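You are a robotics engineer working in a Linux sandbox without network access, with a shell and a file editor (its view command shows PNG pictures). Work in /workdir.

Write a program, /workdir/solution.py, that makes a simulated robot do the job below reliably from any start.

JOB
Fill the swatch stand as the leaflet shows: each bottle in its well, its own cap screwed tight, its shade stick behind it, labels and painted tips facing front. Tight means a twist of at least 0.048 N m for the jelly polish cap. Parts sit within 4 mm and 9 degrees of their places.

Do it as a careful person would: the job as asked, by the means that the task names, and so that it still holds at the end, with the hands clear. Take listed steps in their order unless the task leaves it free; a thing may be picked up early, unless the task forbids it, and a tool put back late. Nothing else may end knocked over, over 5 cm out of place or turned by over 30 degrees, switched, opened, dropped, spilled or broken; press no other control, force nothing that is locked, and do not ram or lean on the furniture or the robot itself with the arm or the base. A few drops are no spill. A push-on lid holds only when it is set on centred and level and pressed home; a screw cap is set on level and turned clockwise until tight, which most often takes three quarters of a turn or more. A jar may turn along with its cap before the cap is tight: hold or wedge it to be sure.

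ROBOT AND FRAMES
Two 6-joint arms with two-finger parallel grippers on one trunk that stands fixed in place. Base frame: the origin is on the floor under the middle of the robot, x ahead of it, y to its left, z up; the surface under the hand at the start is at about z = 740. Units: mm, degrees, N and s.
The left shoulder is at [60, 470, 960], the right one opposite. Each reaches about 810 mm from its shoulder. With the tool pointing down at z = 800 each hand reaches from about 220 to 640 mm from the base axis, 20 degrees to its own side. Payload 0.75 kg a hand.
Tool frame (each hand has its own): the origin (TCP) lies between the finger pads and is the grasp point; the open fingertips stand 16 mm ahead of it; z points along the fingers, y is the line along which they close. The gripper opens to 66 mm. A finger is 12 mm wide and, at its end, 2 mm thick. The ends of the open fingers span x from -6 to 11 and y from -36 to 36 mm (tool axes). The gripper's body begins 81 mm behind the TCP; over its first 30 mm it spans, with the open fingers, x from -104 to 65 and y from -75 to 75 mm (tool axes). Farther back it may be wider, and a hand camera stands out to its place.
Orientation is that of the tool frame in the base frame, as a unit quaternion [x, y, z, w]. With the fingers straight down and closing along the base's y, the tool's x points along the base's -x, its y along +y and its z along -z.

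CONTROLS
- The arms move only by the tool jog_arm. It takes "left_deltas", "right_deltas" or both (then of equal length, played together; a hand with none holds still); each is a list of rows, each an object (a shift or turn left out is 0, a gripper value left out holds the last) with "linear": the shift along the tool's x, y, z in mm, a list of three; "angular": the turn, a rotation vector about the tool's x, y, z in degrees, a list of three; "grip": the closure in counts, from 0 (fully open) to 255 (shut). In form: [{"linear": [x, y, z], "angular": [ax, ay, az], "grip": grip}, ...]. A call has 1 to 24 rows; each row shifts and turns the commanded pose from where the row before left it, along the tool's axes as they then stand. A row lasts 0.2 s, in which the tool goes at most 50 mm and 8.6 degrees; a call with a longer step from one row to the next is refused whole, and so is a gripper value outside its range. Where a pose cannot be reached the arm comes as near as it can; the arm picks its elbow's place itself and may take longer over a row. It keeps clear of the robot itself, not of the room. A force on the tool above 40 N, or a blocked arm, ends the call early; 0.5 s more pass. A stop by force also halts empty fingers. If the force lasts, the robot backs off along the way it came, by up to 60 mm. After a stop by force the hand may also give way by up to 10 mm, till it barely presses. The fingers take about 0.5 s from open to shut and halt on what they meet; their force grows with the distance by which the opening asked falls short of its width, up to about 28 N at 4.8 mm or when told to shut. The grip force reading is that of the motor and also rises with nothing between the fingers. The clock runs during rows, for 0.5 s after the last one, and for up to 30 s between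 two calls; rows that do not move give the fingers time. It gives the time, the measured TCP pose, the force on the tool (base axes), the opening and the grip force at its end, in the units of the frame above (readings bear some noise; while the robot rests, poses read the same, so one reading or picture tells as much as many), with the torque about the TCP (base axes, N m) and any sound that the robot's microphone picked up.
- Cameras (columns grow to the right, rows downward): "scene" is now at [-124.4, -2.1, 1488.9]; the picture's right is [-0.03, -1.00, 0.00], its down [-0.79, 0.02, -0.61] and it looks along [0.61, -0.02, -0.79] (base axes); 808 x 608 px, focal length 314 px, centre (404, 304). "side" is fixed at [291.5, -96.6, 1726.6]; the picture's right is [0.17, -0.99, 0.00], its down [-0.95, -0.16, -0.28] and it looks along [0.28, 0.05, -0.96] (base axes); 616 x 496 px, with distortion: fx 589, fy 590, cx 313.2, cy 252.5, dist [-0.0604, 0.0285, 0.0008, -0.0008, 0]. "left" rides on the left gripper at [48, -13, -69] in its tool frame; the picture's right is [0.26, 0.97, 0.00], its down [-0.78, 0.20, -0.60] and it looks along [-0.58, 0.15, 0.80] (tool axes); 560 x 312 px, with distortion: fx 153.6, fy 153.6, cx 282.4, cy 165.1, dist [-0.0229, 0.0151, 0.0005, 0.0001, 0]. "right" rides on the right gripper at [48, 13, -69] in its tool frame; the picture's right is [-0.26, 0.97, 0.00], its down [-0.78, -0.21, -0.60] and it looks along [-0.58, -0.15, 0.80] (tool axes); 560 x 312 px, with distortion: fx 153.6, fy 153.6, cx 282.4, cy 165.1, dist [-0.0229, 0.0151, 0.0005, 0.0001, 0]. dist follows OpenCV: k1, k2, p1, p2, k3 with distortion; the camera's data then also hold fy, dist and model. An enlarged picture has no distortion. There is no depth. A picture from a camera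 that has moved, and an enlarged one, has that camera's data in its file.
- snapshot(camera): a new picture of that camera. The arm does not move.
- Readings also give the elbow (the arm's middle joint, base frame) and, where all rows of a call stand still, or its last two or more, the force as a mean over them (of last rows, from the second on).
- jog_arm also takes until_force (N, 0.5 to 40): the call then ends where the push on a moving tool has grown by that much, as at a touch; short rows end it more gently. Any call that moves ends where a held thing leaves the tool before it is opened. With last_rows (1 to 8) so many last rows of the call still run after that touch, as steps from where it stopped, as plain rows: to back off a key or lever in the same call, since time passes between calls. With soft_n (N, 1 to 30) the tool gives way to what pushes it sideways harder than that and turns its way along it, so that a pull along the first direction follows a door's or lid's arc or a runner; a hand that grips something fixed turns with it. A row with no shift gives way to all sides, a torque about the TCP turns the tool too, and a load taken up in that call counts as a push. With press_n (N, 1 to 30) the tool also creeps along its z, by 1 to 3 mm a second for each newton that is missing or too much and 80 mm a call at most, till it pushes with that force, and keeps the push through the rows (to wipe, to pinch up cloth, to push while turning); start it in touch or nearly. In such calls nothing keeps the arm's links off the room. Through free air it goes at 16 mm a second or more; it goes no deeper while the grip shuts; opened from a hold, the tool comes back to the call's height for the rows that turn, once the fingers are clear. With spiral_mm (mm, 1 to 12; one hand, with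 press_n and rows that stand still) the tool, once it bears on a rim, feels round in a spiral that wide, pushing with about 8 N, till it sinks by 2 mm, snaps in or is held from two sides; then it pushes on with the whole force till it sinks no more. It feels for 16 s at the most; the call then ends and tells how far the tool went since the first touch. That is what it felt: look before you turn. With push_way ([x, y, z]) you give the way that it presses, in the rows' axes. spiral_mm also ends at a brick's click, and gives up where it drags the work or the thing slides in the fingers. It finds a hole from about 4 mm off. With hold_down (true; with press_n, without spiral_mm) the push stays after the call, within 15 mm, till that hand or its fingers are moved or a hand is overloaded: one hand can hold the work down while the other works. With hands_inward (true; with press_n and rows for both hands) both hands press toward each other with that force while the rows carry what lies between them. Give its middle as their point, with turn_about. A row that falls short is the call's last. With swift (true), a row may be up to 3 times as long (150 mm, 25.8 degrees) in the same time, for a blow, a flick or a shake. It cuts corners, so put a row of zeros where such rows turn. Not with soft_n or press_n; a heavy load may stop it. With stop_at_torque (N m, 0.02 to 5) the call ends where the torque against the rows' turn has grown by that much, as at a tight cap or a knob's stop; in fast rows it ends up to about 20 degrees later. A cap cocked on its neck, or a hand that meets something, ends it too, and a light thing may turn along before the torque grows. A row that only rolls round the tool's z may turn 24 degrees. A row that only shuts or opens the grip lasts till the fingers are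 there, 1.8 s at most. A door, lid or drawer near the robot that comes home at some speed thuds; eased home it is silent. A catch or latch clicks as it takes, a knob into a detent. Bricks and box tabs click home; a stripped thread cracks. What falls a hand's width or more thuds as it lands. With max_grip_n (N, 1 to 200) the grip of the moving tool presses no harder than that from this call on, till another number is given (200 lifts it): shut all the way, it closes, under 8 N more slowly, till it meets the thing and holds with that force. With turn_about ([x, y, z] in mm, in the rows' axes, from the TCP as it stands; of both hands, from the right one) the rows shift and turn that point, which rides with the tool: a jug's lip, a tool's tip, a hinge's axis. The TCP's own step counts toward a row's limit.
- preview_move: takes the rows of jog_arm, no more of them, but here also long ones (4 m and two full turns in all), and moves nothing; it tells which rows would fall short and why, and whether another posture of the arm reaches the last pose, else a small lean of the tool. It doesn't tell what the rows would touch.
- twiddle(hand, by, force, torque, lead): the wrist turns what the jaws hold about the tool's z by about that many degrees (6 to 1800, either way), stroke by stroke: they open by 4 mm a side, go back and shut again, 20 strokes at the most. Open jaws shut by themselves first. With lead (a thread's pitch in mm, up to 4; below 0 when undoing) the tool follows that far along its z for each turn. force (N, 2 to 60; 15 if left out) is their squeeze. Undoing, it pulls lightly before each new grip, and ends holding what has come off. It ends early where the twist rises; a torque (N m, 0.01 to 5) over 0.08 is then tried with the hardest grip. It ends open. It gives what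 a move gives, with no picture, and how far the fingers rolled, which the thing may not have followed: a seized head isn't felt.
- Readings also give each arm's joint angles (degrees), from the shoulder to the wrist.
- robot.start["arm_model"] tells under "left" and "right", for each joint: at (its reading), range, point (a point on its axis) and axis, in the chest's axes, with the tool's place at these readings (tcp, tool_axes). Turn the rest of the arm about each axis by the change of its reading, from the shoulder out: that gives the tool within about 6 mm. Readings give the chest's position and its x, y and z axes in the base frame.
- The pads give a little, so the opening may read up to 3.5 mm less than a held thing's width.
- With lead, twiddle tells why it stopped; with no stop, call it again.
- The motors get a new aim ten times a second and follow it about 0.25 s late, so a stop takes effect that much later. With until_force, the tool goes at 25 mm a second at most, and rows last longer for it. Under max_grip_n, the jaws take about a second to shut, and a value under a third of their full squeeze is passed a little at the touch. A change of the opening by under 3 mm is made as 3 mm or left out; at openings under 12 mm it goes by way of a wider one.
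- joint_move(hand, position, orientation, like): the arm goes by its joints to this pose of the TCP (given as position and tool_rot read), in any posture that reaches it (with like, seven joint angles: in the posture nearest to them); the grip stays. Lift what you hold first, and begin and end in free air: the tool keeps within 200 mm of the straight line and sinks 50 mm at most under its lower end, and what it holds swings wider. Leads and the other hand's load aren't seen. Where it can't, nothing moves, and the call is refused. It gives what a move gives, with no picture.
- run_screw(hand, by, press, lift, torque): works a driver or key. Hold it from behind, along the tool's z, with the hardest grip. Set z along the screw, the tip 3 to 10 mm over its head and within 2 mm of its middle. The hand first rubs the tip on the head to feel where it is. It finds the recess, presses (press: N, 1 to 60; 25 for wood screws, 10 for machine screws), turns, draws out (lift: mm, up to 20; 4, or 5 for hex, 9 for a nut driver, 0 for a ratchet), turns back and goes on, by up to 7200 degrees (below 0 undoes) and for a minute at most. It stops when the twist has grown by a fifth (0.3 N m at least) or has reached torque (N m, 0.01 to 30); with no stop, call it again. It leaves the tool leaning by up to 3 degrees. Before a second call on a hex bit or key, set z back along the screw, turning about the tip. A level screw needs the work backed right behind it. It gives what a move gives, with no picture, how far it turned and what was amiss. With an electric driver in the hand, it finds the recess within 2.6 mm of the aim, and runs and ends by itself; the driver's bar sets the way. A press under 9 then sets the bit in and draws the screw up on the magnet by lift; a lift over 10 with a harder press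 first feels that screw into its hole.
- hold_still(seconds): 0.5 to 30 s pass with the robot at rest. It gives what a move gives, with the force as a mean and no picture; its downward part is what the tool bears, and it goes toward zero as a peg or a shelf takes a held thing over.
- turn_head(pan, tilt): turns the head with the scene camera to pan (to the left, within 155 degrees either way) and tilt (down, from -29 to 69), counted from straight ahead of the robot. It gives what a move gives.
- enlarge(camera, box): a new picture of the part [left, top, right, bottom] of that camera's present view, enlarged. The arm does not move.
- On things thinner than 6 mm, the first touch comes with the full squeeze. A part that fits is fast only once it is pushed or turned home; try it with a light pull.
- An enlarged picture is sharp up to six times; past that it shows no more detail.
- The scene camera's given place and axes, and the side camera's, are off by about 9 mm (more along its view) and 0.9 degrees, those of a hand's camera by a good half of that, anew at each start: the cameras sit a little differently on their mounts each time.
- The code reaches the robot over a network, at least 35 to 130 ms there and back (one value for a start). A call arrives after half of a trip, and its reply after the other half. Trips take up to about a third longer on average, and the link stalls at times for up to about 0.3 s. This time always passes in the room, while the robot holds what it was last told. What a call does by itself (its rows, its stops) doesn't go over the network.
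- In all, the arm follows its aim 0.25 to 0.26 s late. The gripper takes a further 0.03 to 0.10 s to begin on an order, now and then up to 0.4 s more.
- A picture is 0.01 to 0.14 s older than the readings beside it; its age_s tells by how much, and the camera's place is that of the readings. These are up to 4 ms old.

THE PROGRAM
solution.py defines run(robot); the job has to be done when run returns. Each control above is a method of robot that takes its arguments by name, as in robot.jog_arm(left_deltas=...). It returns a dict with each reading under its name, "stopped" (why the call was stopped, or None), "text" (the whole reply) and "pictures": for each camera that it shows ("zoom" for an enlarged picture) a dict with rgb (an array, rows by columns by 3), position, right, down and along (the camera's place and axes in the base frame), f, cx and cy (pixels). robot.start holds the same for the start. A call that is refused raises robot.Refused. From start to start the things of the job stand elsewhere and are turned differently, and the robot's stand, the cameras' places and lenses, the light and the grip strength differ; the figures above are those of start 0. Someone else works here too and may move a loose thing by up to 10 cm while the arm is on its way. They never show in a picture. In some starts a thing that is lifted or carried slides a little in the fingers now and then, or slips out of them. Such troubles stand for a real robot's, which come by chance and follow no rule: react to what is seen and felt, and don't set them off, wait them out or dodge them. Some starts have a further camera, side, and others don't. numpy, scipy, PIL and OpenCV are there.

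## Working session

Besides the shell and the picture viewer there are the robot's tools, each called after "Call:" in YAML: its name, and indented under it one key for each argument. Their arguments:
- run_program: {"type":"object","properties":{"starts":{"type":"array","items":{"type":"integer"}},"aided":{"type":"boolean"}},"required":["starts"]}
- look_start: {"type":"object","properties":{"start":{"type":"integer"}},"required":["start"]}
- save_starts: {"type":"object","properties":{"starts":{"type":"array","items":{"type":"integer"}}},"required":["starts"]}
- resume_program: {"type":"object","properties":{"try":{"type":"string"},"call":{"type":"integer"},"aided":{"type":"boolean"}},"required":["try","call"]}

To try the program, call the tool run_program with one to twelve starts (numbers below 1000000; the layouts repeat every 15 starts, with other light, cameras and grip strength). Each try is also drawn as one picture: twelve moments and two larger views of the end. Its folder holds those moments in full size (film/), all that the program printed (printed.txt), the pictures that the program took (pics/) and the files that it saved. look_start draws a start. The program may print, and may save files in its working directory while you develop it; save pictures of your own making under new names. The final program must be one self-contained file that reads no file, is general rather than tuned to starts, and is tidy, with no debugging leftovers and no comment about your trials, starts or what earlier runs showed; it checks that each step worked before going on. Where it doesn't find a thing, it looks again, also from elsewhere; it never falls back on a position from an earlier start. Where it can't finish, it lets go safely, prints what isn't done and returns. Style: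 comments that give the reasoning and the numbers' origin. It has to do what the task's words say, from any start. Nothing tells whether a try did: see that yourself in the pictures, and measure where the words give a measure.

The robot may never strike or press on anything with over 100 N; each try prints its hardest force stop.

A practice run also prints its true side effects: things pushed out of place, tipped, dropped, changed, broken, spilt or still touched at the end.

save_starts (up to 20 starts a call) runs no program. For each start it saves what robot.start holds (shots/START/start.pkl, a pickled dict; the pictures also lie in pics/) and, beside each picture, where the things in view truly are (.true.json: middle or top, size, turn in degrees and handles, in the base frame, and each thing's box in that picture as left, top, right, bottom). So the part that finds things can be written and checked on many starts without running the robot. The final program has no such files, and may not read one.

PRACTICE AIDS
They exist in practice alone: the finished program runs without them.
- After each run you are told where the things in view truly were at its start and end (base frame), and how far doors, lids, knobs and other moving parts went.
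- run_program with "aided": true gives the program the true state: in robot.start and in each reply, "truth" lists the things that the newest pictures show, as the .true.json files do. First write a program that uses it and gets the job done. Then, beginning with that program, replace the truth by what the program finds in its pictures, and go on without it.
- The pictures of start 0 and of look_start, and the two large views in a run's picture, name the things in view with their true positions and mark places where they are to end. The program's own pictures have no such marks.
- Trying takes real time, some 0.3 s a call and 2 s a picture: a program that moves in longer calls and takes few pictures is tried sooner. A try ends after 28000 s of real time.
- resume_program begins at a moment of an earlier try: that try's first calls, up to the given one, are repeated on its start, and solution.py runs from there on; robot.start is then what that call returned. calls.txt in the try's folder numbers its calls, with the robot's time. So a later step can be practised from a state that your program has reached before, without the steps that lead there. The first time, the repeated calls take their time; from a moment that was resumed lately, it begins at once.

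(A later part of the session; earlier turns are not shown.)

```bash
cd /workdir; cat src/d_arm.py
```

```text
# --------------------------------------------------------------------------------------
# The arm
# --------------------------------------------------------------------------------------
UPPER_ARM, ELBOW_BEND = math.hypot(60, 300), math.atan2(60, 300)
FOREARM, HAND = 300.0, 199.8        # link lengths, as in robot.start['arm_model']
# Joint ranges, a little inside of the told ones. The elbow stays off 11, where the arm is
# stretched, and the wrist's bend off zero, where its two rolls flip. A degree counts the more
# the farther it moves the hand.
LOWEST = np.array([-171, -100, 18, -171, 14, -171])
HIGHEST = np.array([171, 69, 174, 171, 120, 171])
WEIGHTS = np.array([2.5, 2.5, 0.7, 1, 1, 1])


class Trouble(Exception):
    """A step did not work out."""


def shoulder_of(side):
    return np.array([60, side * 470, 960])


def chain(side, joints):
    """Tool pose in the base frame, and a point and the axis of each joint."""
    steps = ((-side * Z, shoulder_of(side)), (Y, (0, 0, 0)), (Y, (60, 0, 300)),
             (-side * Z, (0, 0, FOREARM)), (Y, (0, 0, 0)), (-side * Z, (0, 0, 0)))
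    frame, points, axes = np.eye(4), [], []
    for (axis, offset), angle in zip(steps, joints):
        frame = frame @ pose(turn(axis * angle), offset)
        points.append(frame[:3, 3])
        axes.append(frame[:3, :3] @ axis)
    return frame @ shift(HAND * Z), np.array(points), np.array(axes)


def joints_of(side, tool):
    """The joint angles for tool poses in the base frame; out of reach, the arm is stretched."""
    x, y, z = np.moveaxis(tool[..., :3, 3] - HAND * tool[..., :3, 2] - shoulder_of(side), -1, 0)
    span = np.sqrt(x * x + y * y + z * z).clip(50, UPPER_ARM + FOREARM - 0.01)
    waist = np.arctan2(y, x)
    upper = np.arctan2(np.hypot(x, y), z) - np.arccos((UPPER_ARM ** 2 + span ** 2 - FOREARM ** 2) / (2 * UPPER_ARM * span))
    fore = upper + np.arccos((span ** 2 - UPPER_ARM ** 2 - FOREARM ** 2) / (2 * UPPER_ARM * FOREARM))
    # The tool's x and z axes as seen from the forearm give the wrist's three angles.
    ahead, aside, up = np.moveaxis(tool[..., :3, :3], (-2, -1), (0, 1))
    ahead, aside = np.cos(waist) * ahead + np.sin(waist) * aside, np.cos(waist) * aside - np.sin(waist) * ahead
    across, along = np.cos(fore) * ahead - np.sin(fore) * up, np.sin(fore) * ahead + np.cos(fore) * up
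    return np.stack([-side * waist, upper - ELBOW_BEND, fore - upper + ELBOW_BEND,
                     -side * np.arctan2(aside[2], across[2]), np.arccos(along[2].clip(-1, 1)),
                     -side * np.arctan2(along[1], -along[0])], -1) / RAD


def eased(count):
    """Shares of a way that start and stop gently."""
    shares = np.arange(1, count + 1) / count
    return shares ** 2 * (3 - 2 * shares)


class Arm:
    """One arm, whose poses are given in the kit's frame.

    Two faults are learnt as it works. The readings are off, which a Kalman filter on the hand
    camera's pictures puts down to the base's place, a bias of each joint and a small local
    rest. And each joint comes to rest short of its command, by one lag on the way up and
    another on the way down, so the commands are sent ahead by these.
    """
    LOCAL_DOUBT = spread(0.25, 0.9)
    USUAL_LAGS = {1: np.array([-0.1, -0.4, -0.5, -0.1, -0.2, -0.3]),
                  -1: np.array([0.1, 1.3, 0.3, 0.4, 0.4, 0.3])}

    def __init__(self, robot, hand):
        self.robot, self.hand, self.side = robot, hand, 1 if hand == 'left' else -1
        self.read(robot.start)
        self.aim = self.reading                 # the commanded pose, in the base frame
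        self.lags = {way: lag.copy() for way, lag in self.USUAL_LAGS.items()}
        self.base, self.bias, self.local = np.eye(4), np.zeros(6), np.zeros(6)
        self.doubt = np.zeros((18, 18))         # of base, bias and local rest
        self.doubt[:6, :6] = spread((0.2, 0.2, 1), 15)
        self.doubt[6:12, 6:12] = np.diag(np.array([0.3, 1, 1.2, 3, 2, 2.5]) ** 2)
        self.doubt[12:, 12:] = self.LOCAL_DOUBT
        self.told_mount = inverse(self.reading) @ camera_pose(robot.start['pictures'][hand])
        self.mount = self.told_mount            # the camera's true pose in the tool's frame
        self.grey = View.TABLE_GREY
        self.parked = joints_of(self.side, hand_pose((300, self.side * 400, 1000)))
        self.load = None

    def read(self, reply):
        self.reading = pose(Rotation.from_quat(reply[self.hand + '_tool_rot']).as_matrix(),
                            reply[self.hand + '_position'])
        self.joints = joints_of(self.side, self.reading)
        self.opening = reply[self.hand + '_gripper_width']
        self.reply = reply

    def tool_at(self, joints):
        tool = self.base @ chain(self.side, joints + self.bias)[0]
        return motion(self.local, tool[:3, 3]) @ tool

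    @property
    def tool(self):
        return self.tool_at(self.joints)

    def joints_for(self, tool):
        plain = pose(turn(-self.local[:3])) @ tool
        plain[..., :3, 3] = tool[..., :3, 3] - self.local[3:]
        return joints_of(self.side, inverse(self.base) @ plain) - self.bias

    def reserve(self, tool):
        """How far all joints stay within their ranges at tool poses."""
        joints = self.joints_for(tool)
        return (WEIGHTS * np.minimum(joints - LOWEST, HIGHEST - joints)).min(-1)

    # ---- learning where the hand truly is
    def rates(self, pivot):
        """The hand's twist about pivot for a unit change of each of the 18 unknowns."""
        _, points, axes = chain(self.side, self.joints + self.bias)
        points, axes = apply(self.base, points), axes @ self.base[:3, :3].T
        return np.hstack([repivot(np.zeros(3), pivot), np.c_[axes, np.cross(axes, pivot - points) * RAD].T,
                          repivot(self.tool[:3, 3], pivot)])

    def hand_doubt(self, pivot):
        rates = self.rates(pivot)
        return rates @ self.doubt @ rates.T

    def learn(self, twist, pivot, doubt_after):
        """Take in that the hand is off by twist, with the doubt that is left about that."""
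        before = self.hand_doubt(pivot)
        gain = self.doubt @ self.rates(pivot).T @ np.linalg.inv(before)
        change = gain @ twist
        self.doubt -= gain @ (before - doubt_after) @ gain.T
        self.base = motion(change[:6], np.zeros(3)) @ self.base
        self.bias, self.local = self.bias + change[6:12], self.local + change[12:]

    def forget(self, kept):
        """The local rest fades as the arm moves on."""
        self.local = self.local * kept
        self.doubt[12:] *= kept
        self.doubt[:, 12:] *= kept
        self.doubt[12:, 12:] += (1 - kept ** 2) * self.LOCAL_DOUBT

    # ---- moving
    def rows_to(self, aim):
        """Rows that take the command to aim, within a row's limits of 50 mm and 8.6 degrees."""
        twist, rows = twist_between(self.aim, aim), []
        count = math.ceil(max(np.linalg.norm(twist[:3]) / 8, np.linalg.norm(twist[3:]) / 48, 1e-6))
        for k in range(count):
            goal = between(self.aim, aim, 1 / (count - k))
            step, self.aim = inverse(self.aim) @ goal, goal
            rows.append({'linear': step[:3, 3].tolist(), 'angular': turn_of(step).tolist()})
        return rows

    def jog(self, rows, **options):
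        before = self.joints
        for first in range(0, len(rows), 24):
            reply = self.robot.jog_arm(**{self.hand + '_deltas': rows[first:first + 24]}, **options)
            self.read(reply)
            if reply['stopped']:
                self.aim = self.reading
                raise Trouble(f'the {self.hand} arm was stopped: {reply["stopped"]}')
        self.forget(math.exp(-0.01 - np.linalg.norm(self.joints - before) / 60))

    def follow(self, path, free=True):
        """Go through joint angles, a row for each. Only in free air do the lags show."""
        lag = (self.lags[1] + self.lags[-1]) / 2
        ways, rows, before = np.zeros(6), [], self.joints
        smallest = np.array([0.03, 0.03, 0.06, 0.2, 0.1, 0.3])     # about 0.3 mm at the fingers
        for k, joints in enumerate(path):
            ahead = path[min(k + 2, len(path) - 1)] - before
            ways = np.where(abs(ahead) > smallest, np.sign(ahead), ways)
            lag = np.select([ways > 0, ways < 0], [self.lags[1], self.lags[-1]], lag)
            rows += self.rows_to(chain(self.side, joints - lag)[0])
            before = joints
        self.jog(rows + [{}])
        if free:
            for way in (1, -1):
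                self.lags[way] += 0.6 * (ways == way) * (self.joints - path[-1]).clip(-1.5, 1.5)
            # A drift beyond what friction explains means that the command is not where it is
            # thought to be, as after a stop.
            drift = sum(self.lags[way] - self.USUAL_LAGS[way] for way in (1, -1)) / 2
            excess = drift - drift.clip(-0.8, 0.8)
            if excess.any():
                self.aim = chain(self.side, joints_of(self.side, self.aim) + excess)[0]
                self.lags = {way: lag - excess for way, lag in self.lags.items()}

    def swing(self, *stops):
        """Go from one set of joint angles to the next, at up to 150 mm and 35 degrees a second."""
        path = [self.joints]
        for joints in stops:
            start = path[-1]
            distance = np.linalg.norm(twist_between(self.tool_at(start), self.tool_at(joints))[3:])
            count = 2 + int(max(distance / 20, abs(joints - start).max() / 4.5))
            path += [start + share * (joints - start) for share in eased(count)]
        self.follow(path[1:])

    def line(self, tool, stride=6.0, free=True):
        """Go straight to a pose, by about stride mm a row."""
        start = self.tool
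        twist = twist_between(start, tool)
        count = 2 + int(max(np.linalg.norm(twist[3:]) / stride, np.linalg.norm(twist[:3]) / 4))
        self.follow([self.joints_for(between(start, tool, share)) for share in eased(count)], free)

    def settle(self, tool, point=(0, 0, 0), tolerance=0.6, tries=6):
        """Correct till a point of the hand is within tolerance sideways (thrice that in height)."""
        for _ in range(tries):
            miss = twist_between(self.tool, tool, point)
            askew = np.linalg.norm(miss[:3]) > 0.8
            if not askew and np.linalg.norm(miss[3:] * (1, 1, 1 / 3)) < tolerance:
                break
            self.line(tool if askew else shift(miss[3:]) @ self.tool)

    def open_to(self, width):
        if abs(width - self.opening) > 2:
            self.jog([{'grip': round(255 * (1 - min(width, 66) / 66))}])

    def shut(self, force):
        self.jog([{'grip': 255}], max_grip_n=force)
```

```bash
cd /workdir; cat src/e_world.py
```

```text
# --------------------------------------------------------------------------------------
# What the robot knows of the table, and how it looks at it
# --------------------------------------------------------------------------------------
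FLIP = pose(turn(180 * Z))
KIT_SEEN = 0.4      # the least share of the kit's outline on edges with which a fit is trusted
FOUND, GOOD, SURE = 0.35, 0.65, 0.85    # merits with which a part counts as found, and so on
CLOSE = 230         # the focal length at which a hand's camera shows a whole part and the stand
# Doubts of a part's place in the hand: just taken, from one look to the next, and after a slide.
# The pads leave it freest to turn about the line along which they close.
TAKEN, CREEP = spread((1.5, 3, 1.5), (1.5, 1, 1.5)), spread((0.25, 0.4, 0.25), 0.15)
SLID = spread((2, 7, 2), (3, 0.7, 3))
INK = 0.15          # strokes at least this deep are print


class World:
    def __init__(self, robot):
        self.robot = robot
        self.arms = [Arm(robot, 'left'), Arm(robot, 'right')]
        self.parts = [kind(shade) for kind in (Bottle, Cap, Stick) for shade in range(6)]
        self.head = None                # the scene camera's pose
        self.grey = View.TABLE_GREY     # and the table's colour in it
        self.clutter = []

    def obstacles(self, *without):
        """(solid, pose) of the furniture and of the parts that are not in a hand."""
        return [(solid, HERE) for solid in FURNITURE] + [
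            (solid, part.place) for part in self.parts for solid in part.solids
            if part.place is not None and not part.holder and part not in without]

    def fences(self):
        """(solid, pose) of what else the hands have to keep off."""
        return [(solid, HERE) for solid in self.clutter + [LEAFLET]] + [(PLATFORM, self.arms[0].base)]

    def screens(self, view, *without):
        """(solid, pose) of all that may be in a view's way."""
        screens = self.obstacles(*without)
        for arm in self.arms:
            screens += finger_solids(arm.tool, arm.opening, FINGER_ENDS, FINGER_ROOTS)
            if arm is not view.arm:
                screens += [(solid, arm.tool) for solid in PALM]
            if arm.load and arm.load not in without:
                screens += [(solid, arm.load.pose) for solid in arm.load.solids]
        return screens

    # ---- the kit
    def locate_camera(self, view, pivot, doubt):
        """The twist by which a view's camera is off, from the kit's edges; see align."""
        screens, guess = self.screens(view), view.pose

        def sights_at(kit_motion):
            view.pose = inverse(kit_motion) @ guess
            marks = visible_marks(view, LANDMARKS, HERE, screens)
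            view.pose = guess
            return [(view, moved(kit_motion, marks))]

        twist, doubt_after, view.share = align(sights_at, pivot, doubt)
        return twist_between(HERE, inverse(motion(twist, pivot)), pivot), doubt_after

    def hand_view(self, arm, point=None, focal=0):
        """Look with a hand's camera, and learn from the kit's edges where the hand is."""
        local = Z if point is None else apply(inverse(arm.tool @ arm.mount), point)
        picture = enlarge(self.robot, arm.hand, local, focal)
        arm.joints = joints_of(arm.side, camera_pose(picture) @ inverse(arm.told_mount))
        view, pivot = View(picture, arm.tool @ arm.mount, arm.grey, arm), arm.tool[:3, 3]
        twist, doubt = self.locate_camera(view, pivot, arm.hand_doubt(pivot))
        if view.share > KIT_SEEN:
            arm.learn(twist, pivot, doubt)
            view.pose = arm.tool @ arm.mount
        return view

    def scene_view(self, point, focal):
        picture = enlarge(self.robot, 'scene', apply(inverse(self.head), point), focal)
        return View(picture, self.head, self.grey)

    def find_kit(self):
        """Find the kit anywhere on the table before the robot, and set the frames by it."""
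        picture = enlarge(self.robot, 'scene', Z, 600)
        told = camera_pose(picture)
        view = View(picture, above(told, TABLE_Z - 740), self.grey)     # the table is at about 740
        marks = visible_marks(view, FURNITURE[1:], shift(550 * X), [])[::3]
        places, best = grid(np.arange(380, 720, 6), np.arange(-260, 260, 6), [0]), (0, None)
        for yaw in range(-30, 31, 2):
            turned = moved(pose(turn(yaw * Z)) @ shift(-550 * X), marks)
            fits = view.evidence(moved(shift(550 * X), turned), turned[:, 0] + places[:, None], 2.5).mean(1)
            if fits.max() > best[0]:
                best = fits.max(), pose(turn(yaw * Z), places[fits.argmax()])
        view.pose = inverse(best[1]) @ view.pose
        # The camera's told pose is off by about 9 mm and 0.9 degrees.
        lever = repivot(view.pose[:3, 3], 0 * Z)
        twist, _ = self.locate_camera(view, 0 * Z, lever @ spread(0.7, 8) @ lever.T + spread((0.1, 0.1, 1), 4))
        if view.share < 0.6:
            raise Trouble('the kit is not in sight')
        view.pose = motion(twist, 0 * Z) @ view.pose
        if self.head is None:
            kit = told @ inverse(view.pose)
            change = inverse(pose(turn(turn_of(kit) * Z), kit[:3, 3]))      # the kit is level
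            bare = view.project(grid(range(-200, -110, 10), range(-200, 200, 10), [TABLE_Z]))[0]
            self.grey = np.median(view.sample(bare), 0)
        else:       # the robot stands fixed, so it is the kit that has slid
            slide = view.pose @ inverse(self.head)
            change = pose(turn(turn_of(slide) * Z), slide[:3, 3] * (1, 1, 0))
            change = change if np.linalg.norm(twist_between(HERE, change) * (5, 5, 5, 1, 1, 1)) > 6 else HERE
        self.head = view.pose
        for arm in self.arms:
            arm.base = change @ arm.base
            arm.doubt[:6, :6] += spread((0, 0, 0.3), (2, 2, 0))
        self.find_clutter(View(picture, self.head, self.grey))

    def find_clutter(self, view):
        """Fence in the big coloured things beside the kit. On the side that faces the camera,
        which is the kit's side, their outline in the picture is their outline on the table."""
        ground = view.on_level(view.pixels, TABLE_Z)
        beside = (abs(ground[..., 1]) > 312) | (ground[..., 0] < -97)
        near = (abs(ground[..., 1]) < 560) & (ground[..., 0] > -260) & (ground[..., 0] < 150)
        coloured = ((view.colours[1] != 0) & beside & near).astype(np.uint8)
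        coloured = cv2.morphologyEx(coloured, cv2.MORPH_OPEN, np.ones((17, 17)))    # 27 mm: no part
        count, labels = cv2.connectedComponents(coloured)
        self.clutter = []
        for label in range(1, count):
            outline = cv2.convexHull(ground[labels == label][:, :2].astype(np.float32))
            outline = cv2.approxPolyDP(outline, 2, True)[:, 0]
            self.clutter.append(Solid([(x, y, z) for x, y in outline for z in (TABLE_Z, 60)], spacing=6))

    def calibrate_camera(self, arm):
        """Find the camera's true place on the hand from the fingers' outlines at three openings,
        and the table's colour. The hand must be over the bare table."""
        shots, told = [], []
        for width in (20, 40, 66):
            arm.open_to(width)
            picture = enlarge(self.robot, arm.hand, apply(inverse(arm.mount), 5 * Z), 340)
            told.append(twist_between(arm.told_mount, inverse(arm.reading) @ camera_pose(picture)))
            shots.append((View(picture, arm.mount), arm.opening))
        arm.told_mount = motion(np.mean(told, 0), arm.told_mount[:3, 3]) @ arm.told_mount
        arm.grey = np.percentile(picture['rgb'].reshape(-1, 3), 75, axis=0)

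        def sights_at(error):
            sights = []
            for view, opening in shots:
                marks = np.concatenate([visible_marks(view, [solid], frame, [])
                                        for solid, frame in finger_solids(error, opening, FINGER_ENDS)])
                sights.append((view, marks[apply(inverse(error), marks[:, 0])[:, 2] > -19]))
            return sights

        pivot = arm.mount[:3, 3]
        twist, _, share = align(sights_at, pivot, spread(1.0, (4, 4, 8), arm.mount[:3, :3]))
        if share > 0.7:
            arm.mount = inverse(motion(twist, pivot)) @ arm.mount
        return share > 0.7

    # ---- the parts
    def fit(self, part, view, guess, pivot, doubt):
        """Refine a guess of a part's pose, whose twist about pivot has that covariance.
        Gives the pose, the doubt that is left and the share of the outline that was found."""
        screens = self.screens(view, part)
        twist, doubt, share = align(
            lambda error: [(view, visible_marks(view, part.solids, error @ guess, screens, True))], pivot, doubt)
        return motion(twist, pivot) @ guess, doubt, share

    def fit_at_rest(self, part, view, guess, slack=1.0):
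        """Refine a guess of the pose of a part that stands in a seat or rests on a level top."""
        if any(np.linalg.norm((seat - guess)[:3, 3]) < 4 for seat in part.seats):
            pivot, doubt = guess[:3, 3], spread((1, 2, 3), (0.8, 0.8, 0.5))     # a seat's play
        else:
            lean = 0.5 if guess[2, 2] > 0.9 else 2
            pivot, doubt = apply(guess, part.painted), spread((lean, lean, 7), (3, 3, 0.6))
        doubt = doubt * slack ** 2 + (view.arm.hand_doubt(pivot) if view.arm else 0)
        found, _, share = self.fit(part, view, guess, pivot, doubt)
        return found, share

    def number(self, part, view, frame):
        """The brightness at the points of a part's number, or None where that isn't in sight."""
        points, eye = apply(frame, part.printed[0]), view.pose[:3, 3]
        if (unit(eye - points[0]) @ frame[:3, :3] @ part.printed[1] < 0.3 or not view.shows(points).all()
                or hidden(eye, points, self.screens(view, part)).mean() > 0.3):
            return None
        return view.sample(view.project(points)[0]).mean(1)

    def ink(self, part, view, frame):
        """How deep the strokes are where a part's number should be (0 to 1), or None."""
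        values = self.number(part, view, frame)
        if values is None:
            return None
        picture = values.reshape(len(np.unique(part.printed[0][:, 1])), -1)
        paper = cv2.morphologyEx(picture, cv2.MORPH_CLOSE, np.ones((7, 7)))
        return float(np.percentile(1 - picture / np.maximum(paper, 1), 85))

    def right_way_round(self, part, view, frame):
        """A bottle has the same outline from behind: turn its pose round if the label says so."""
        if isinstance(part, Bottle):
            front, back = self.ink(part, view, frame), self.ink(part, view, frame @ FLIP)
            if front is not None and front < INK or back is not None and back > INK:
                return frame @ FLIP
        return frame

    def paint(self, part, view):
        """Where a view has a part's colour, leaving out the other parts that are known."""
        chroma, shades = view.colours
        mask = shades == part.shade
        if part.shade == 2:     # the navy stand has the hue of Ice, but less chroma
            mask &= (chroma > 24) | ~view.cover([(STAND, HERE)])
        alike = [(solid, other.pose) for other in self.parts for solid in other.solids
                 if other is not part and other.place is not None and other.shade == part.shade]
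        return (mask & ~view.cover(alike)).astype(np.float32)

    def rims(self, part, view, frame, screens):
        """Pixels 1.3 mm inside and outside of the outline of a part's painted solids."""
        marks = visible_marks(view, part.painted_solids, frame, screens, True)
        pixels, normals = view.normals(marks)
        offsets = normals * 1.3 * view.focal / view.project(marks[:, :1])[1]
        return pixels - offsets, pixels + offsets

    def merit(self, part, view, mask, frame, share=1.0):
        """How sure it is (0 to 1) that a part is at a pose where that share of its outline is seen."""
        inside = self.rims(part, view, frame, self.screens(view, part))[0]
        if len(inside) < 25 or not view.shows(apply(frame, part.painted), 20):
            return 0.0
        # Grey is everywhere, so for a white part the outline counts twice.
        merit = share ** (1 if part.shade else 2) * view.sample(inside, mask).mean()
        if isinstance(part, Stick) or (isinstance(part, Cap) and not part.shade):
            inks = [ink for turned in (HERE, FLIP) if (ink := self.ink(part, view, frame @ turned)) is not None]
            merit *= 0.4 if inks and max(inks) < INK else 1
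        return merit

    def unlike_surroundings(self, part, view, scale):
        """How far (0 to 1) each pixel stands out from the bare table, mat or block that it is on."""
        grey, result = view.image.mean(2), np.zeros(view.image.shape[:2], np.float32)
        taken = view.cover(self.screens(view, part)[len(FURNITURE):] + [(solid, HERE) for solid in self.clutter])
        taken |= view.on_level(view.pixels, TABLE_Z)[..., 0] > LEAFLET.corners[:, 0].min()
        for solid in FURNITURE[::-1]:
            region = view.cover([(solid, HERE)]) | (solid is TABLE)
            bare = cv2.erode((region & ~taken).astype(np.float32), np.ones((int(5 * scale),) * 2))
            usual, share = (cv2.blur(image, (int(70 * scale),) * 2) for image in (grey * bare, bare))
            usual /= share + 1e-6
            # On a dark top white is lighter; on a light one its shaded side is darker.
            result += bare * (np.where(usual > 110, abs(grey - usual), grey - usual) / 20).clip(0, 1)
            taken |= region
        return result

    def guesses(self, part, view, mask, rests):
        """The likeliest poses of a part in these rests under the blobs of its colour."""
        scale = view.focal / np.linalg.norm(view.pose[:3, 3] - view.on_level(view.size / 2, MAT_Z))
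        if not part.shade:
            mask = mask * self.unlike_surroundings(part, view, scale)
        blobs = cv2.GaussianBlur(mask, (0, 0), 5 * scale) - cv2.blur(mask, (int(60 * scale),) * 2)
        peaks = np.argwhere((blobs > 0.15) & (blobs == cv2.dilate(blobs, np.ones((int(14 * scale),) * 2))))
        nudges = grid(range(-8, 9, 2), range(-8, 9, 2), [0])[:, None, :2] * scale
        fences, guesses = self.clutter + [LEAFLET], []
        for pixel, rest, level in product(peaks[np.argsort(-blobs[tuple(peaks.T)])][:10, ::-1],
                                          rests, (TABLE_Z, MAT_Z, 0, RACK_Z)):
            height = apply(part.resting(rest, part.painted, Z, level), part.painted)[2]
            over = view.on_level(pixel, height)
            if level_at(over) != level or min(fence.distance(over) for fence in fences) < -5:
                continue
            tried = []
            for yaw in range(0, 180 if rest[2, 2] > 0.9 else 360, 15):
                frame = part.resting(turn(yaw * Z) @ rest, part.painted, over, level)
                inside, outside = self.rims(part, view, frame, [])
                if len(inside) >= 25:
                    fits = (view.sample(inside + nudges, mask) - view.sample(outside + nudges, mask)).mean(1)
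                    nudge = view.on_level(pixel + nudges[fits.argmax(), 0], height) - over
                    tried.append((fits.max(), shift(nudge) @ frame))
            guesses += sorted(tried, key=lambda guess: -guess[0])[:3]
        return [frame for fit, frame in sorted(guesses, key=lambda guess: -guess[0])[:12] if fit > 0.15]

    def search(self, part, views, rests=None, least=FOUND):
        """Look for a part where it last was and in its seats or, given rests, anywhere in the views."""
        best = least, None
        for view in views:
            mask = self.paint(part, view)
            if rests:
                guesses = self.guesses(part, view, mask, rests)
            else:
                guesses = [] if part.place is None else [part.place]
                guesses += [seat for seat in part.seats if not any(other.is_at(seat) for other in self.parts)]
            for guess in guesses:
                if best[0] < SURE and self.merit(part, view, mask, guess) > FOUND:
                    found, share = self.fit_at_rest(part, view, guess)
                    merit = self.merit(part, view, mask, found, share)
                    if merit > best[0]:
                        best = merit, self.right_way_round(part, view, found)
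        return best

    def find(self, parts, views):
        """Find parts in views, trying the likelier things first. White comes last, since it is
        told from its surroundings only once the rest is known."""
        merits = dict.fromkeys(sorted(parts, key=lambda part: not part.shade), FOUND)
        for rests in (None, slice(1), slice(1, None)):
            for part in [part for part, merit in merits.items() if merit < GOOD]:
                merit, place = self.search(part, views, rests and part.rests[rests], merits[part])
                if place is not None or not rests:
                    merits[part], part.place = merit + 0.05, place
        return merits

    def survey(self):
        """Find the kit and all loose parts with the head's camera; the arms must be parked.
        What is not on the mat or near it is looked for all round it."""
        self.find_kit()
        views, wanted = [], [part for part in self.parts if not part.holder]
        for places in (grid([20], (220, 0, -240), [0]), grid((-170, 20), (420, 150, -150, -420), [0])):
            for place in places:
                view = self.scene_view(place, 1600)
                twist, _ = self.locate_camera(view, place, spread(0.1, 0.7))
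                if view.share > KIT_SEEN:
                    view.pose = motion(twist, place) @ view.pose
                views.append(view)
            self.find(wanted, views)
            wanted = [part for part in wanted if part.place is None]
            if not wanted:
                break

    def watch(self, part, arm, slack=1.0):
        """Look at a part at rest with a hand's camera, and correct its place."""
        view = self.hand_view(arm, apply(part.place, part.painted), CLOSE)
        found, share = self.fit_at_rest(part, view, part.place, slack)
        if self.merit(part, view, self.paint(part, view), found, share) < FOUND:
            raise Trouble(f'{part.name} is not where it was thought to be')
        part.place = self.right_way_round(part, view, found)
        return view

    def watch_load(self, arm):
        """Look at what a hand holds, and correct its place in the hand. Earlier looks count on,
        since they may have shown what is now hidden, unless a slide fits clearly better."""
        part = arm.load
        view = self.hand_view(arm, apply(part.pose, part.painted * 0.3), CLOSE)
        axes = np.kron(np.eye(2), arm.tool[:3, :3])
        best = (0, None, None)
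        for doubt, handicap in ((part.doubt + CREEP, 1), (SLID, 0.88), (9 * SLID, 0.8)):
            if best[0] < 0.8 * handicap:
                found, doubt, share = self.fit(part, view, part.pose, apply(arm.tool, PINCH), axes @ doubt @ axes.T)
                best = max(best, (share * handicap, found, doubt), key=lambda fit: fit[0])
        if best[0] < FOUND:
            raise Trouble(f'{part.name} does not show in the {arm.hand} hand')
        part.place, part.doubt = inverse(arm.tool) @ best[1], axes.T @ best[2] @ axes
        return view
```

```bash
cd /workdir; cat src/f_plan.py src/g_work.py
```

```text
# --------------------------------------------------------------------------------------
# Planning: which arm takes a part, how, and where it is handed on
# --------------------------------------------------------------------------------------
SLACK = 13          # how much wider than a part the fingers open
LEG = 4             # the cost of one more carry
HAND_CORNERS = np.vstack([apply(frame, solid.corners) for solid, frame in hand_solids(HERE, 30)])


def gap(movers, fixed, least=25):
    """The least distance between two lists of (solid, pose); below zero where they overlap."""
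    middles = np.array([apply(frame, solid.middle) for solid, frame in fixed])
    radii = np.array([solid.radius for solid, _ in fixed])
    for solid, frame in movers:
        apart = np.linalg.norm(middles - apply(frame, solid.middle), axis=1) - radii - solid.radius
        for k in np.flatnonzero(apart < least):
            other, relative = fixed[k][0], inverse(fixed[k][1]) @ frame
            distance = other.distance(apply(relative, solid.points)).min()
            if distance < least + 20:       # else no edge of the other can come nearer
                least = min(least, distance, solid.distance(apply(inverse(relative), other.points)).min())
    return least


def penalty(value, good, least):
    """A cost that grows as a value falls from good to least, and has no end below that."""
    return np.where(value < least, np.inf, 3 * (np.maximum(good - value, 0) / (good - least)) ** 2)


def next_step(world, part, regrip=False):
    """The first step of the cheapest way to bring a part to its goal.

    Neither arm reaches all wells, and a turned part can't go in as it is taken, so a way may lead
    over stages. Each step is (arm, the part's pose, the grasp, its width). It costs the more the
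    nearer the arm comes to its joints' limits and the hand to other things; the latter is slow to
    work out, so that is done only along the way that looks best. With regrip, a part that is
    held must first be put down.
    """
    arms, holder = world.arms, part.holder
    places = [(part.goal, 0)] + part.stages(world.arms[0].base[1, 3])
    grasps = list(part.grasps)
    if holder:
        grasps.append((inverse(part.place), holder.opening, 0, part.final_grip and not regrip))
    else:
        places.append((part.place, np.inf))
    frames = np.array([place for place, _ in places])[:, None] @ np.array(part.spins)
    tools = frames[:, :, None] @ np.array([grasp[0] for grasp in grasps])
    place_costs, grasp_costs = np.array([cost for _, cost in places]), np.array([grasp[2] for grasp in grasps])
    reserves = np.array([arm.reserve(tools) for arm in arms])       # arm, place, spin, grasp
    costs = penalty(reserves, 16, 0)
    if holder:      # the grip as it has come out may go a little beyond the joints' reserve
        costs[..., -1] = 2 * penalty(reserves[..., -1], 16, -2)
        grasp_costs[-1] = np.inf
    costs[:, (tools[..., 2, :3] @ HAND_CORNERS.T).min(-1) + tools[..., 2, 3] < TABLE_Z] = np.inf
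    costs[:, 0, :, [not grasp[3] for grasp in grasps]] = np.inf
    others, checked = world.obstacles(part) + world.fences(), {}

    def crowding(place, spin, grasp):
        room = gap(hand_solids(tools[place, spin, grasp], grasps[grasp][1] + SLACK), others)
        if 0 < place_costs[place] + bool(place) < np.inf:       # a stage has to be free
            room = min(room, gap([(solid, frames[place, spin]) for solid in part.solids], others[2:]) - 3)
        return penalty(room, 10, -1 if holder and grasp == len(grasps) - 1 else 1)

    while True:
        least, values = costs.min(2), np.r_[0, np.full(len(places) - 1, np.inf)]
        for _ in range(3):
            setting = least + (values + place_costs)[:, None]
            taking = least + (setting.min(1) + grasp_costs + LEG)[:, None]
            values[1:] = taking.min((0, 2))[1:]
        steps, place = [], len(places) - 1
        while place and len(steps) < 8:
            if holder and not steps:
                arm, grasp = arms.index(holder), len(grasps) - 1
            else:
                arm, grasp = np.unravel_index(taking[:, place].argmin(), taking[:, place].shape)
                steps.append((arm, place, grasp))
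            place = setting[arm, :, grasp].argmin()
            steps.append((arm, place, grasp))
            if setting[arm, place, grasp] == np.inf or least[steps[0]] == np.inf:
                raise Trouble(f'there is no way to bring {part.name} to its place')
        steps = [(arm, (place, costs[arm, place, :, grasp].argmin(), grasp)) for arm, place, grasp in steps]
        fresh = {step for _, step in steps} - checked.keys()
        if not fresh:
            arm, (place, spin, grasp) = steps[0]
            return arms[arm], frames[place, spin], grasps[grasp], place == 0
        for step in fresh:
            checked[step] = crowding(*step)
            costs[(slice(None), *step)] += checked[step]


# --------------------------------------------------------------------------------------
# The work
# --------------------------------------------------------------------------------------
CARRYING_GRIP = 24
# The pads slip on a cap at about 0.0075 N m for each newton of grip, so this grip tightens it to
# some twice what is asked, and to no more. A cap is taken as tight at half as much again as the
# 0.048 N m asked, which covers the noise of the reading.
TURNING_GRIP, TIGHT = 17, 0.072
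# Where to aim when a part misses its hole. The hand's camera judges worst along its view, x.
SEEKING = [(0, 0), (0, 0), (-1, 0), (1, 0), (0, 0.8), (0, -0.8), (-2, 0), (2, 0)]


class Job:
    def __init__(self, robot):
        self.robot, self.world = robot, World(robot)
        self.arms = self.world.arms

    # ---- getting about
    def room(self, arm, tool, *without):
        """The gap between a hand with its load and all else."""
        movers = hand_solids(tool, arm.opening)
        if arm.load:
            movers += [(solid, tool @ arm.load.place) for solid in arm.load.solids]
        return gap(movers, self.world.obstacles(*without) + self.world.fences())

    def travel(self, arm, end):
        """Swing to joint angles, rising on the way as far as is needed to clear everything."""
        def raised(joints, height):
            tool = arm.tool_at(joints)
            tool = above(tool, max(height - tool[2, 3], 0))
            back = unit((apply(arm.base, shoulder_of(arm.side)) - tool[:3, 3]) * (1, 1, 0))
            pulled = [arm.joints_for(shift(pull * back) @ tool) for pull in range(0, 60, 10)]
            return next((j for j in pulled if j[2] > min(joints[2], 30) - 1), pulled[-1]).clip(LOWEST, HIGHEST)

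        def shortfall(stops):
            """How far the way falls short of a gap that widens to 15 mm away from its ends."""
            tools = [arm.tool_at(a + share * (b - a)) for a, b in zip([arm.joints] + stops, stops)
                     for share in np.linspace(0, 1, 2 + int(abs(b - a).max() / 3))]
            ends = [(tool[:3, 3], self.room(arm, tool)) for tool in (tools[0], tools[-1])]
            return max(min(15, *(room + 0.2 * np.linalg.norm(tool[:3, 3] - point) for point, room in ends))
                       - self.room(arm, tool) for tool in tools)

        best = (np.inf, None)
        for height in (None, 80, 110, 140, 180, 220):
            stops = [end]
            if height:
                stops = [raised(joints, height) for joints in (arm.joints, end)
                         if arm.tool_at(joints)[2, 3] < height] + stops
            best = min(best, (shortfall(stops), stops), key=lambda way: way[0])
            if best[0] < 1.5:
                break
        arm.swing(*best[1])

    def park(self, *arms):
        """Take arms aside, out of each other's way and of the head's view."""
        for arm in arms:
            if abs(arm.joints - arm.parked).max() > 8:
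                self.travel(arm, arm.parked)

    def look_round(self):
        self.park(*self.arms)
        self.world.survey()

    def begin(self):
        """Find everything, and learn from a few postures over the kit how the arms misread."""
        for arm in self.arms:
            arm.swing(arm.parked)
        self.robot.turn_head(pan=0, tilt=48)
        self.world.survey()
        for arm in self.arms:
            for y in (250, 150, 330):
                self.travel(arm, joints_of(arm.side, hand_pose((310, arm.side * y, 875), 0, -15)))
                if self.world.calibrate_camera(arm):
                    break
            for x, y, z, yaw, tilt in ((-70, 150, 140, 0, 10), (-40, 90, 110, 0, 35),
                                       (-60, 130, 100, -35, 25), (-40, 220, 110, 10, 20)):
                self.travel(arm, arm.joints_for(hand_pose((x, arm.side * y, z), arm.side * yaw, tilt)))
                self.world.hand_view(arm)
            self.park(arm)

    # ---- taking and putting
    def take(self, part):
        """Take a part and lift it clear; or return at once if a closer look changes the plan."""
        arm, frame, (grasp, width, _, final), _ = next_step(self.world, part)
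        planned, grasp = part.place, inverse(part.place) @ frame @ grasp

        def approach(height):
            return above(part.place @ grasp, height)

        self.park(*[other for other in self.arms if other is not arm])
        arm.open_to(width + SLACK)
        self.travel(arm, arm.joints_for(approach(45)).clip(LOWEST, HIGHEST))
        for height, slack in ((22, 1.5), (0, 1), (0, 0.5)):
            self.world.watch(part, arm, slack)
            if height and np.linalg.norm(twist_between(planned, part.place) * (0.4, 0.4, 0.4, 1, 1, 1)) > 8:
                return
            if abs(twist_between(arm.tool, approach(height))[5]) > 5:
                arm.settle(approach(arm.tool[2, 3] - approach(0)[2, 3]), PINCH, 1.5, 3)
                arm.line(approach(height))
            arm.settle(approach(height), PINCH, 0.7 if height < 10 else 1.2)
        arm.shut(CARRYING_GRIP)
        if not width - 4 < arm.opening < width + 2.5:
            raise Trouble(f'the fingers shut to {arm.opening:.0f} mm on {part.name}, not to {width:.0f}')
        self.attach(part, arm)
        part.final_grip = final
        arm.line(above(arm.tool, part.lift), 4)
        self.world.watch_load(arm)

    def attach(self, part, arm):
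        part.place = inverse(arm.tool) @ part.place
        part.holder, part.doubt, arm.load = arm, TAKEN, part

    def release(self, arm):
        part = arm.load
        part.place, part.holder, arm.load = part.pose, None, None
        arm.open_to(arm.opening + SLACK)

    def hover(self, arm, frame, point, tolerance=0.6):
        """Hold the load at a pose, looking and correcting till a point of it is there."""
        part = arm.load
        for _ in range(4):
            arm.settle(frame @ inverse(part.place), apply(part.place, point), 0.8 * tolerance)
            self.world.watch_load(arm)
            miss = twist_between(part.pose, frame, point)
            if np.linalg.norm(miss[3:5]) < tolerance and np.linalg.norm(miss[:3]) < 2.5:
                break

    def press(self, arm, frame):
        """Lower the load toward a pose. The arm is soft: each mm too far presses with 0.7 N."""
        arm.line(frame @ inverse(arm.load.place), 2.5, free=False)

    def insert(self, arm, target):
        """Lead the load into its goal, mouth by mouth, and press it down."""
        part = arm.load
        for point, mouth in part.entries:
            flush = above(target, mouth - apply(target, point)[2])
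            for x, y in SEEKING:
                self.hover(arm, shift((x, y, 3.5)) @ flush, point)
                self.press(arm, shift((x, y, -6)) @ flush)
                self.world.watch_load(arm)
                if apply(part.pose, point)[2] < mouth - 2.5:
                    break
                arm.line(above(arm.tool, 7), 3, free=False)
            else:
                raise Trouble(f'{part.name} does not go in')
        for depth in (3, 6):
            self.press(arm, above(target, -depth))
            if part.pose[2, 3] < target[2, 3] + 3:
                return
        raise Trouble(f'{part.name} does not go all the way down')

    def put(self, part, regrip):
        """Carry a held part to its goal or to a stage, let go, and see that it stays there."""
        arm, target, _, final = next_step(self.world, part, regrip)
        height = part.lift + 5 if final else 18
        self.travel(arm, arm.joints_for(above(target, height) @ inverse(part.place)).clip(LOWEST, HIGHEST))
        view = self.world.watch_load(arm)
        if not final:
            self.hover(arm, above(target, 6), 0 * Z, 1.5)
            self.press(arm, above(target, -2))
            self.release(arm)
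            part.place = shift((target[2, 3] - part.place[2, 3]) * Z) @ part.place
        elif isinstance(part, Cap):
            bottle = self.world.parts[part.shade]
            bottle.place = self.world.fit_at_rest(bottle, view, bottle.place, 0.6)[0]
            target = shift((apply(bottle.place, 40 * Z) - target[:3, 3]) * (1, 1, 0)) @ target
            self.insert(arm, target)
            # Begin the thread before letting go, so that the cap can't tip.
            ways = [way for way in range(10, 61, 10)
                    if arm.reserve(target @ pose(turn(-way * Z)) @ inverse(part.place)) > -2]
            self.stroke(arm, part.pose, inverse(part.place), max(ways, default=0))
            self.release(arm)
        else:
            self.insert(arm, target)
            self.release(arm)
            part.place = target
        arm.line(above(arm.tool, 24))
        self.world.watch(part, arm)
        arm.line(above(arm.tool, 15), 10)

    # ---- screwing
    def stroke(self, arm, frame, grasp, angle, free=False):
        """Turn the hand clockwise about a cap's axis. Gripping, it aims 1.5 mm lower at the end,
        which follows the thread and keeps the cap pressed on."""
        upright = pose(turn(math.atan2(frame[1, 0], frame[0, 0]) / RAD * Z), frame[:3, 3])
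        arm.follow([arm.joints_for(above(upright, 0 if free else -1.5 * share) @ pose(turn(-angle * share * Z)) @ grasp)
                    for share in eased(3 + int(abs(angle) / 9))], free)

    def plan_strokes(self, cap):
        """The arm, grasp, first yaw and angle of the longest stroke that is free, up to 120 degrees."""
        others, best = self.world.obstacles(cap, self.world.parts[cap.shade]) + self.world.fences(), (-np.inf,)
        yaws = np.arange(150, -151, -10)
        for arm, tilt in product(self.arms, (20, 28, 36, 44, 52)):
            grasp, run = grasp_of(21, 0, tilt), 0
            for yaw in yaws:
                tool = pose(turn(yaw * Z), cap.place[:3, 3]) @ grasp
                free = arm.reserve(tool) > 5 and gap(hand_solids(tool, 16.4 + SLACK), others, 8) > 5
                run = run + 1 if free else 0
                angle = min(10 * (run - 1), 120)
                best = max(best, (angle - tilt - abs(yaw + angle / 2) / 20, arm, grasp, yaw + angle, angle),
                           key=lambda option: option[0])
        if best[4] < 20:
            raise Trouble(f'there is no room to turn {cap.name}')
        return best[1:]

    def twist(self, arm):
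        """The torque with which a hand turns clockwise about the vertical. It is read about the
        tool's own axis, since only that joint has little friction."""
        torques = []
        for _ in range(3):
            arm.read(self.robot.hold_still(seconds=0.5))
            torques.append(arm.reply[arm.hand + '_wrist_torque'])
        return np.mean(torques, 0) @ arm.reading[:3, 2] / arm.reading[2, 2]

    def tighten(self, cap):
        """Turn a cap stroke by stroke till the fingers slip on it twice with enough torque.
        The well holds the bottle."""
        bottle = self.world.parts[cap.shade]
        arm, grasp, yaw, angle = self.plan_strokes(cap)
        self.park(*[other for other in self.arms if other is not arm])

        def centre(turned=0):
            return pose(turn((yaw - turned) * Z), cap.place[:3, 3])

        def grip(turned, force):
            arm.settle(centre(turned) @ grasp, PINCH, 0.9, 3)
            arm.shut(force)
            if not 13 < arm.opening < 18:
                raise Trouble(f'the fingers missed {cap.name}')

        arm.open_to(16.4 + SLACK)
        self.travel(arm, arm.joints_for(above(centre(), 26) @ grasp))
        self.world.watch(cap, arm)
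        arm.settle(above(centre(), 26) @ grasp, PINCH, 1.5, 3)
        arm.line(centre() @ grasp)
        self.world.watch(cap, arm, 0.5)
        firm = 0
        for turned in range(0, 1500, angle):        # the thread has about a turn and a half
            grip(0, TURNING_GRIP if turned < 800 else 28)
            self.stroke(arm, centre(), grasp, angle)
            torque = self.twist(arm) if turned + angle > 200 else 0
            firm = firm + 1 if torque > TIGHT else 0
            if firm == 2:
                break
            arm.open_to(16.4 + SLACK)
            self.stroke(arm, centre(angle), grasp, -angle, True)
            cap.place[2, 3] = max(cap.place[2, 3] - angle / 150, 18)
        else:
            raise Trouble(f'{cap.name} does not get tight')
        # The bottle has been turned to the end of its play in the well: turn it back to the middle.
        back, turned = 8, angle
        for _ in range(3):
            self.stroke(arm, centre(turned), grasp, -back)
            arm.open_to(16.4 + SLACK)
            view = self.world.watch(cap, arm)
            bottle.place = self.world.fit_at_rest(bottle, view, bottle.place)[0]
            turned, back = turned - back, -turn_of(bottle.place)[2]
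            if abs(back) < 3.5:
                break
            grip(turned, TURNING_GRIP)
        arm.open_to(16.4 + SLACK)
        arm.line(above(arm.tool, 30))
        cap.tight = True

    # ---- the whole
    def done(self, part):
        return part.is_at(part.goal) and getattr(part, 'tight', True)

    def recover(self):
        """After a mishap: let go of nothing that is truly held, get clear, and look afresh."""
        for arm in self.arms:
            arm.jog([{}])
            if arm.load and arm.opening < 5:
                arm.load.place, arm.load.holder, arm.load = None, None, None
            if not arm.load:
                arm.open_to(min(arm.opening + SLACK, 36))
            if arm.tool[2, 3] < 130:
                arm.line(above(arm.tool, 40), 4)
        self.look_round()

    def finish(self, part):
        """Bring a part to its place, and after a mishap try again from how things then are."""
        mishaps = 0
        for _ in range(14):
            try:
                if self.done(part) or mishaps > 5:
                    return
                if part.place is None:
                    raise Trouble(f'{part.name} is not in sight')
                if part.holder:
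                    self.put(part, regrip=mishaps in (2, 4))
                elif part.is_at(part.goal):
                    self.tighten(part)
                else:
                    self.take(part)
            except Trouble as trouble:
                print(f'Trying again, since {trouble}.')
                mishaps += 1
                self.recover()

    def work(self):
        self.begin()
        for _ in range(3):
            for part in self.world.parts:
                if not isinstance(part, Cap) or self.done(self.world.parts[part.shade]):
                    self.finish(part)
            self.look_round()
            if all(map(self.done, self.world.parts)):
                break


def run(robot):
    job = Job(robot)
    try:
        job.work()
    except (Trouble, robot.Refused) as trouble:
        print(f'Stopped, since {trouble}.')
    left = [part.name for part in job.world.parts if not job.done(part)]
    print('Not done: ' + ', '.join(left) if left else 'The stand is filled and the caps are tight.')
```

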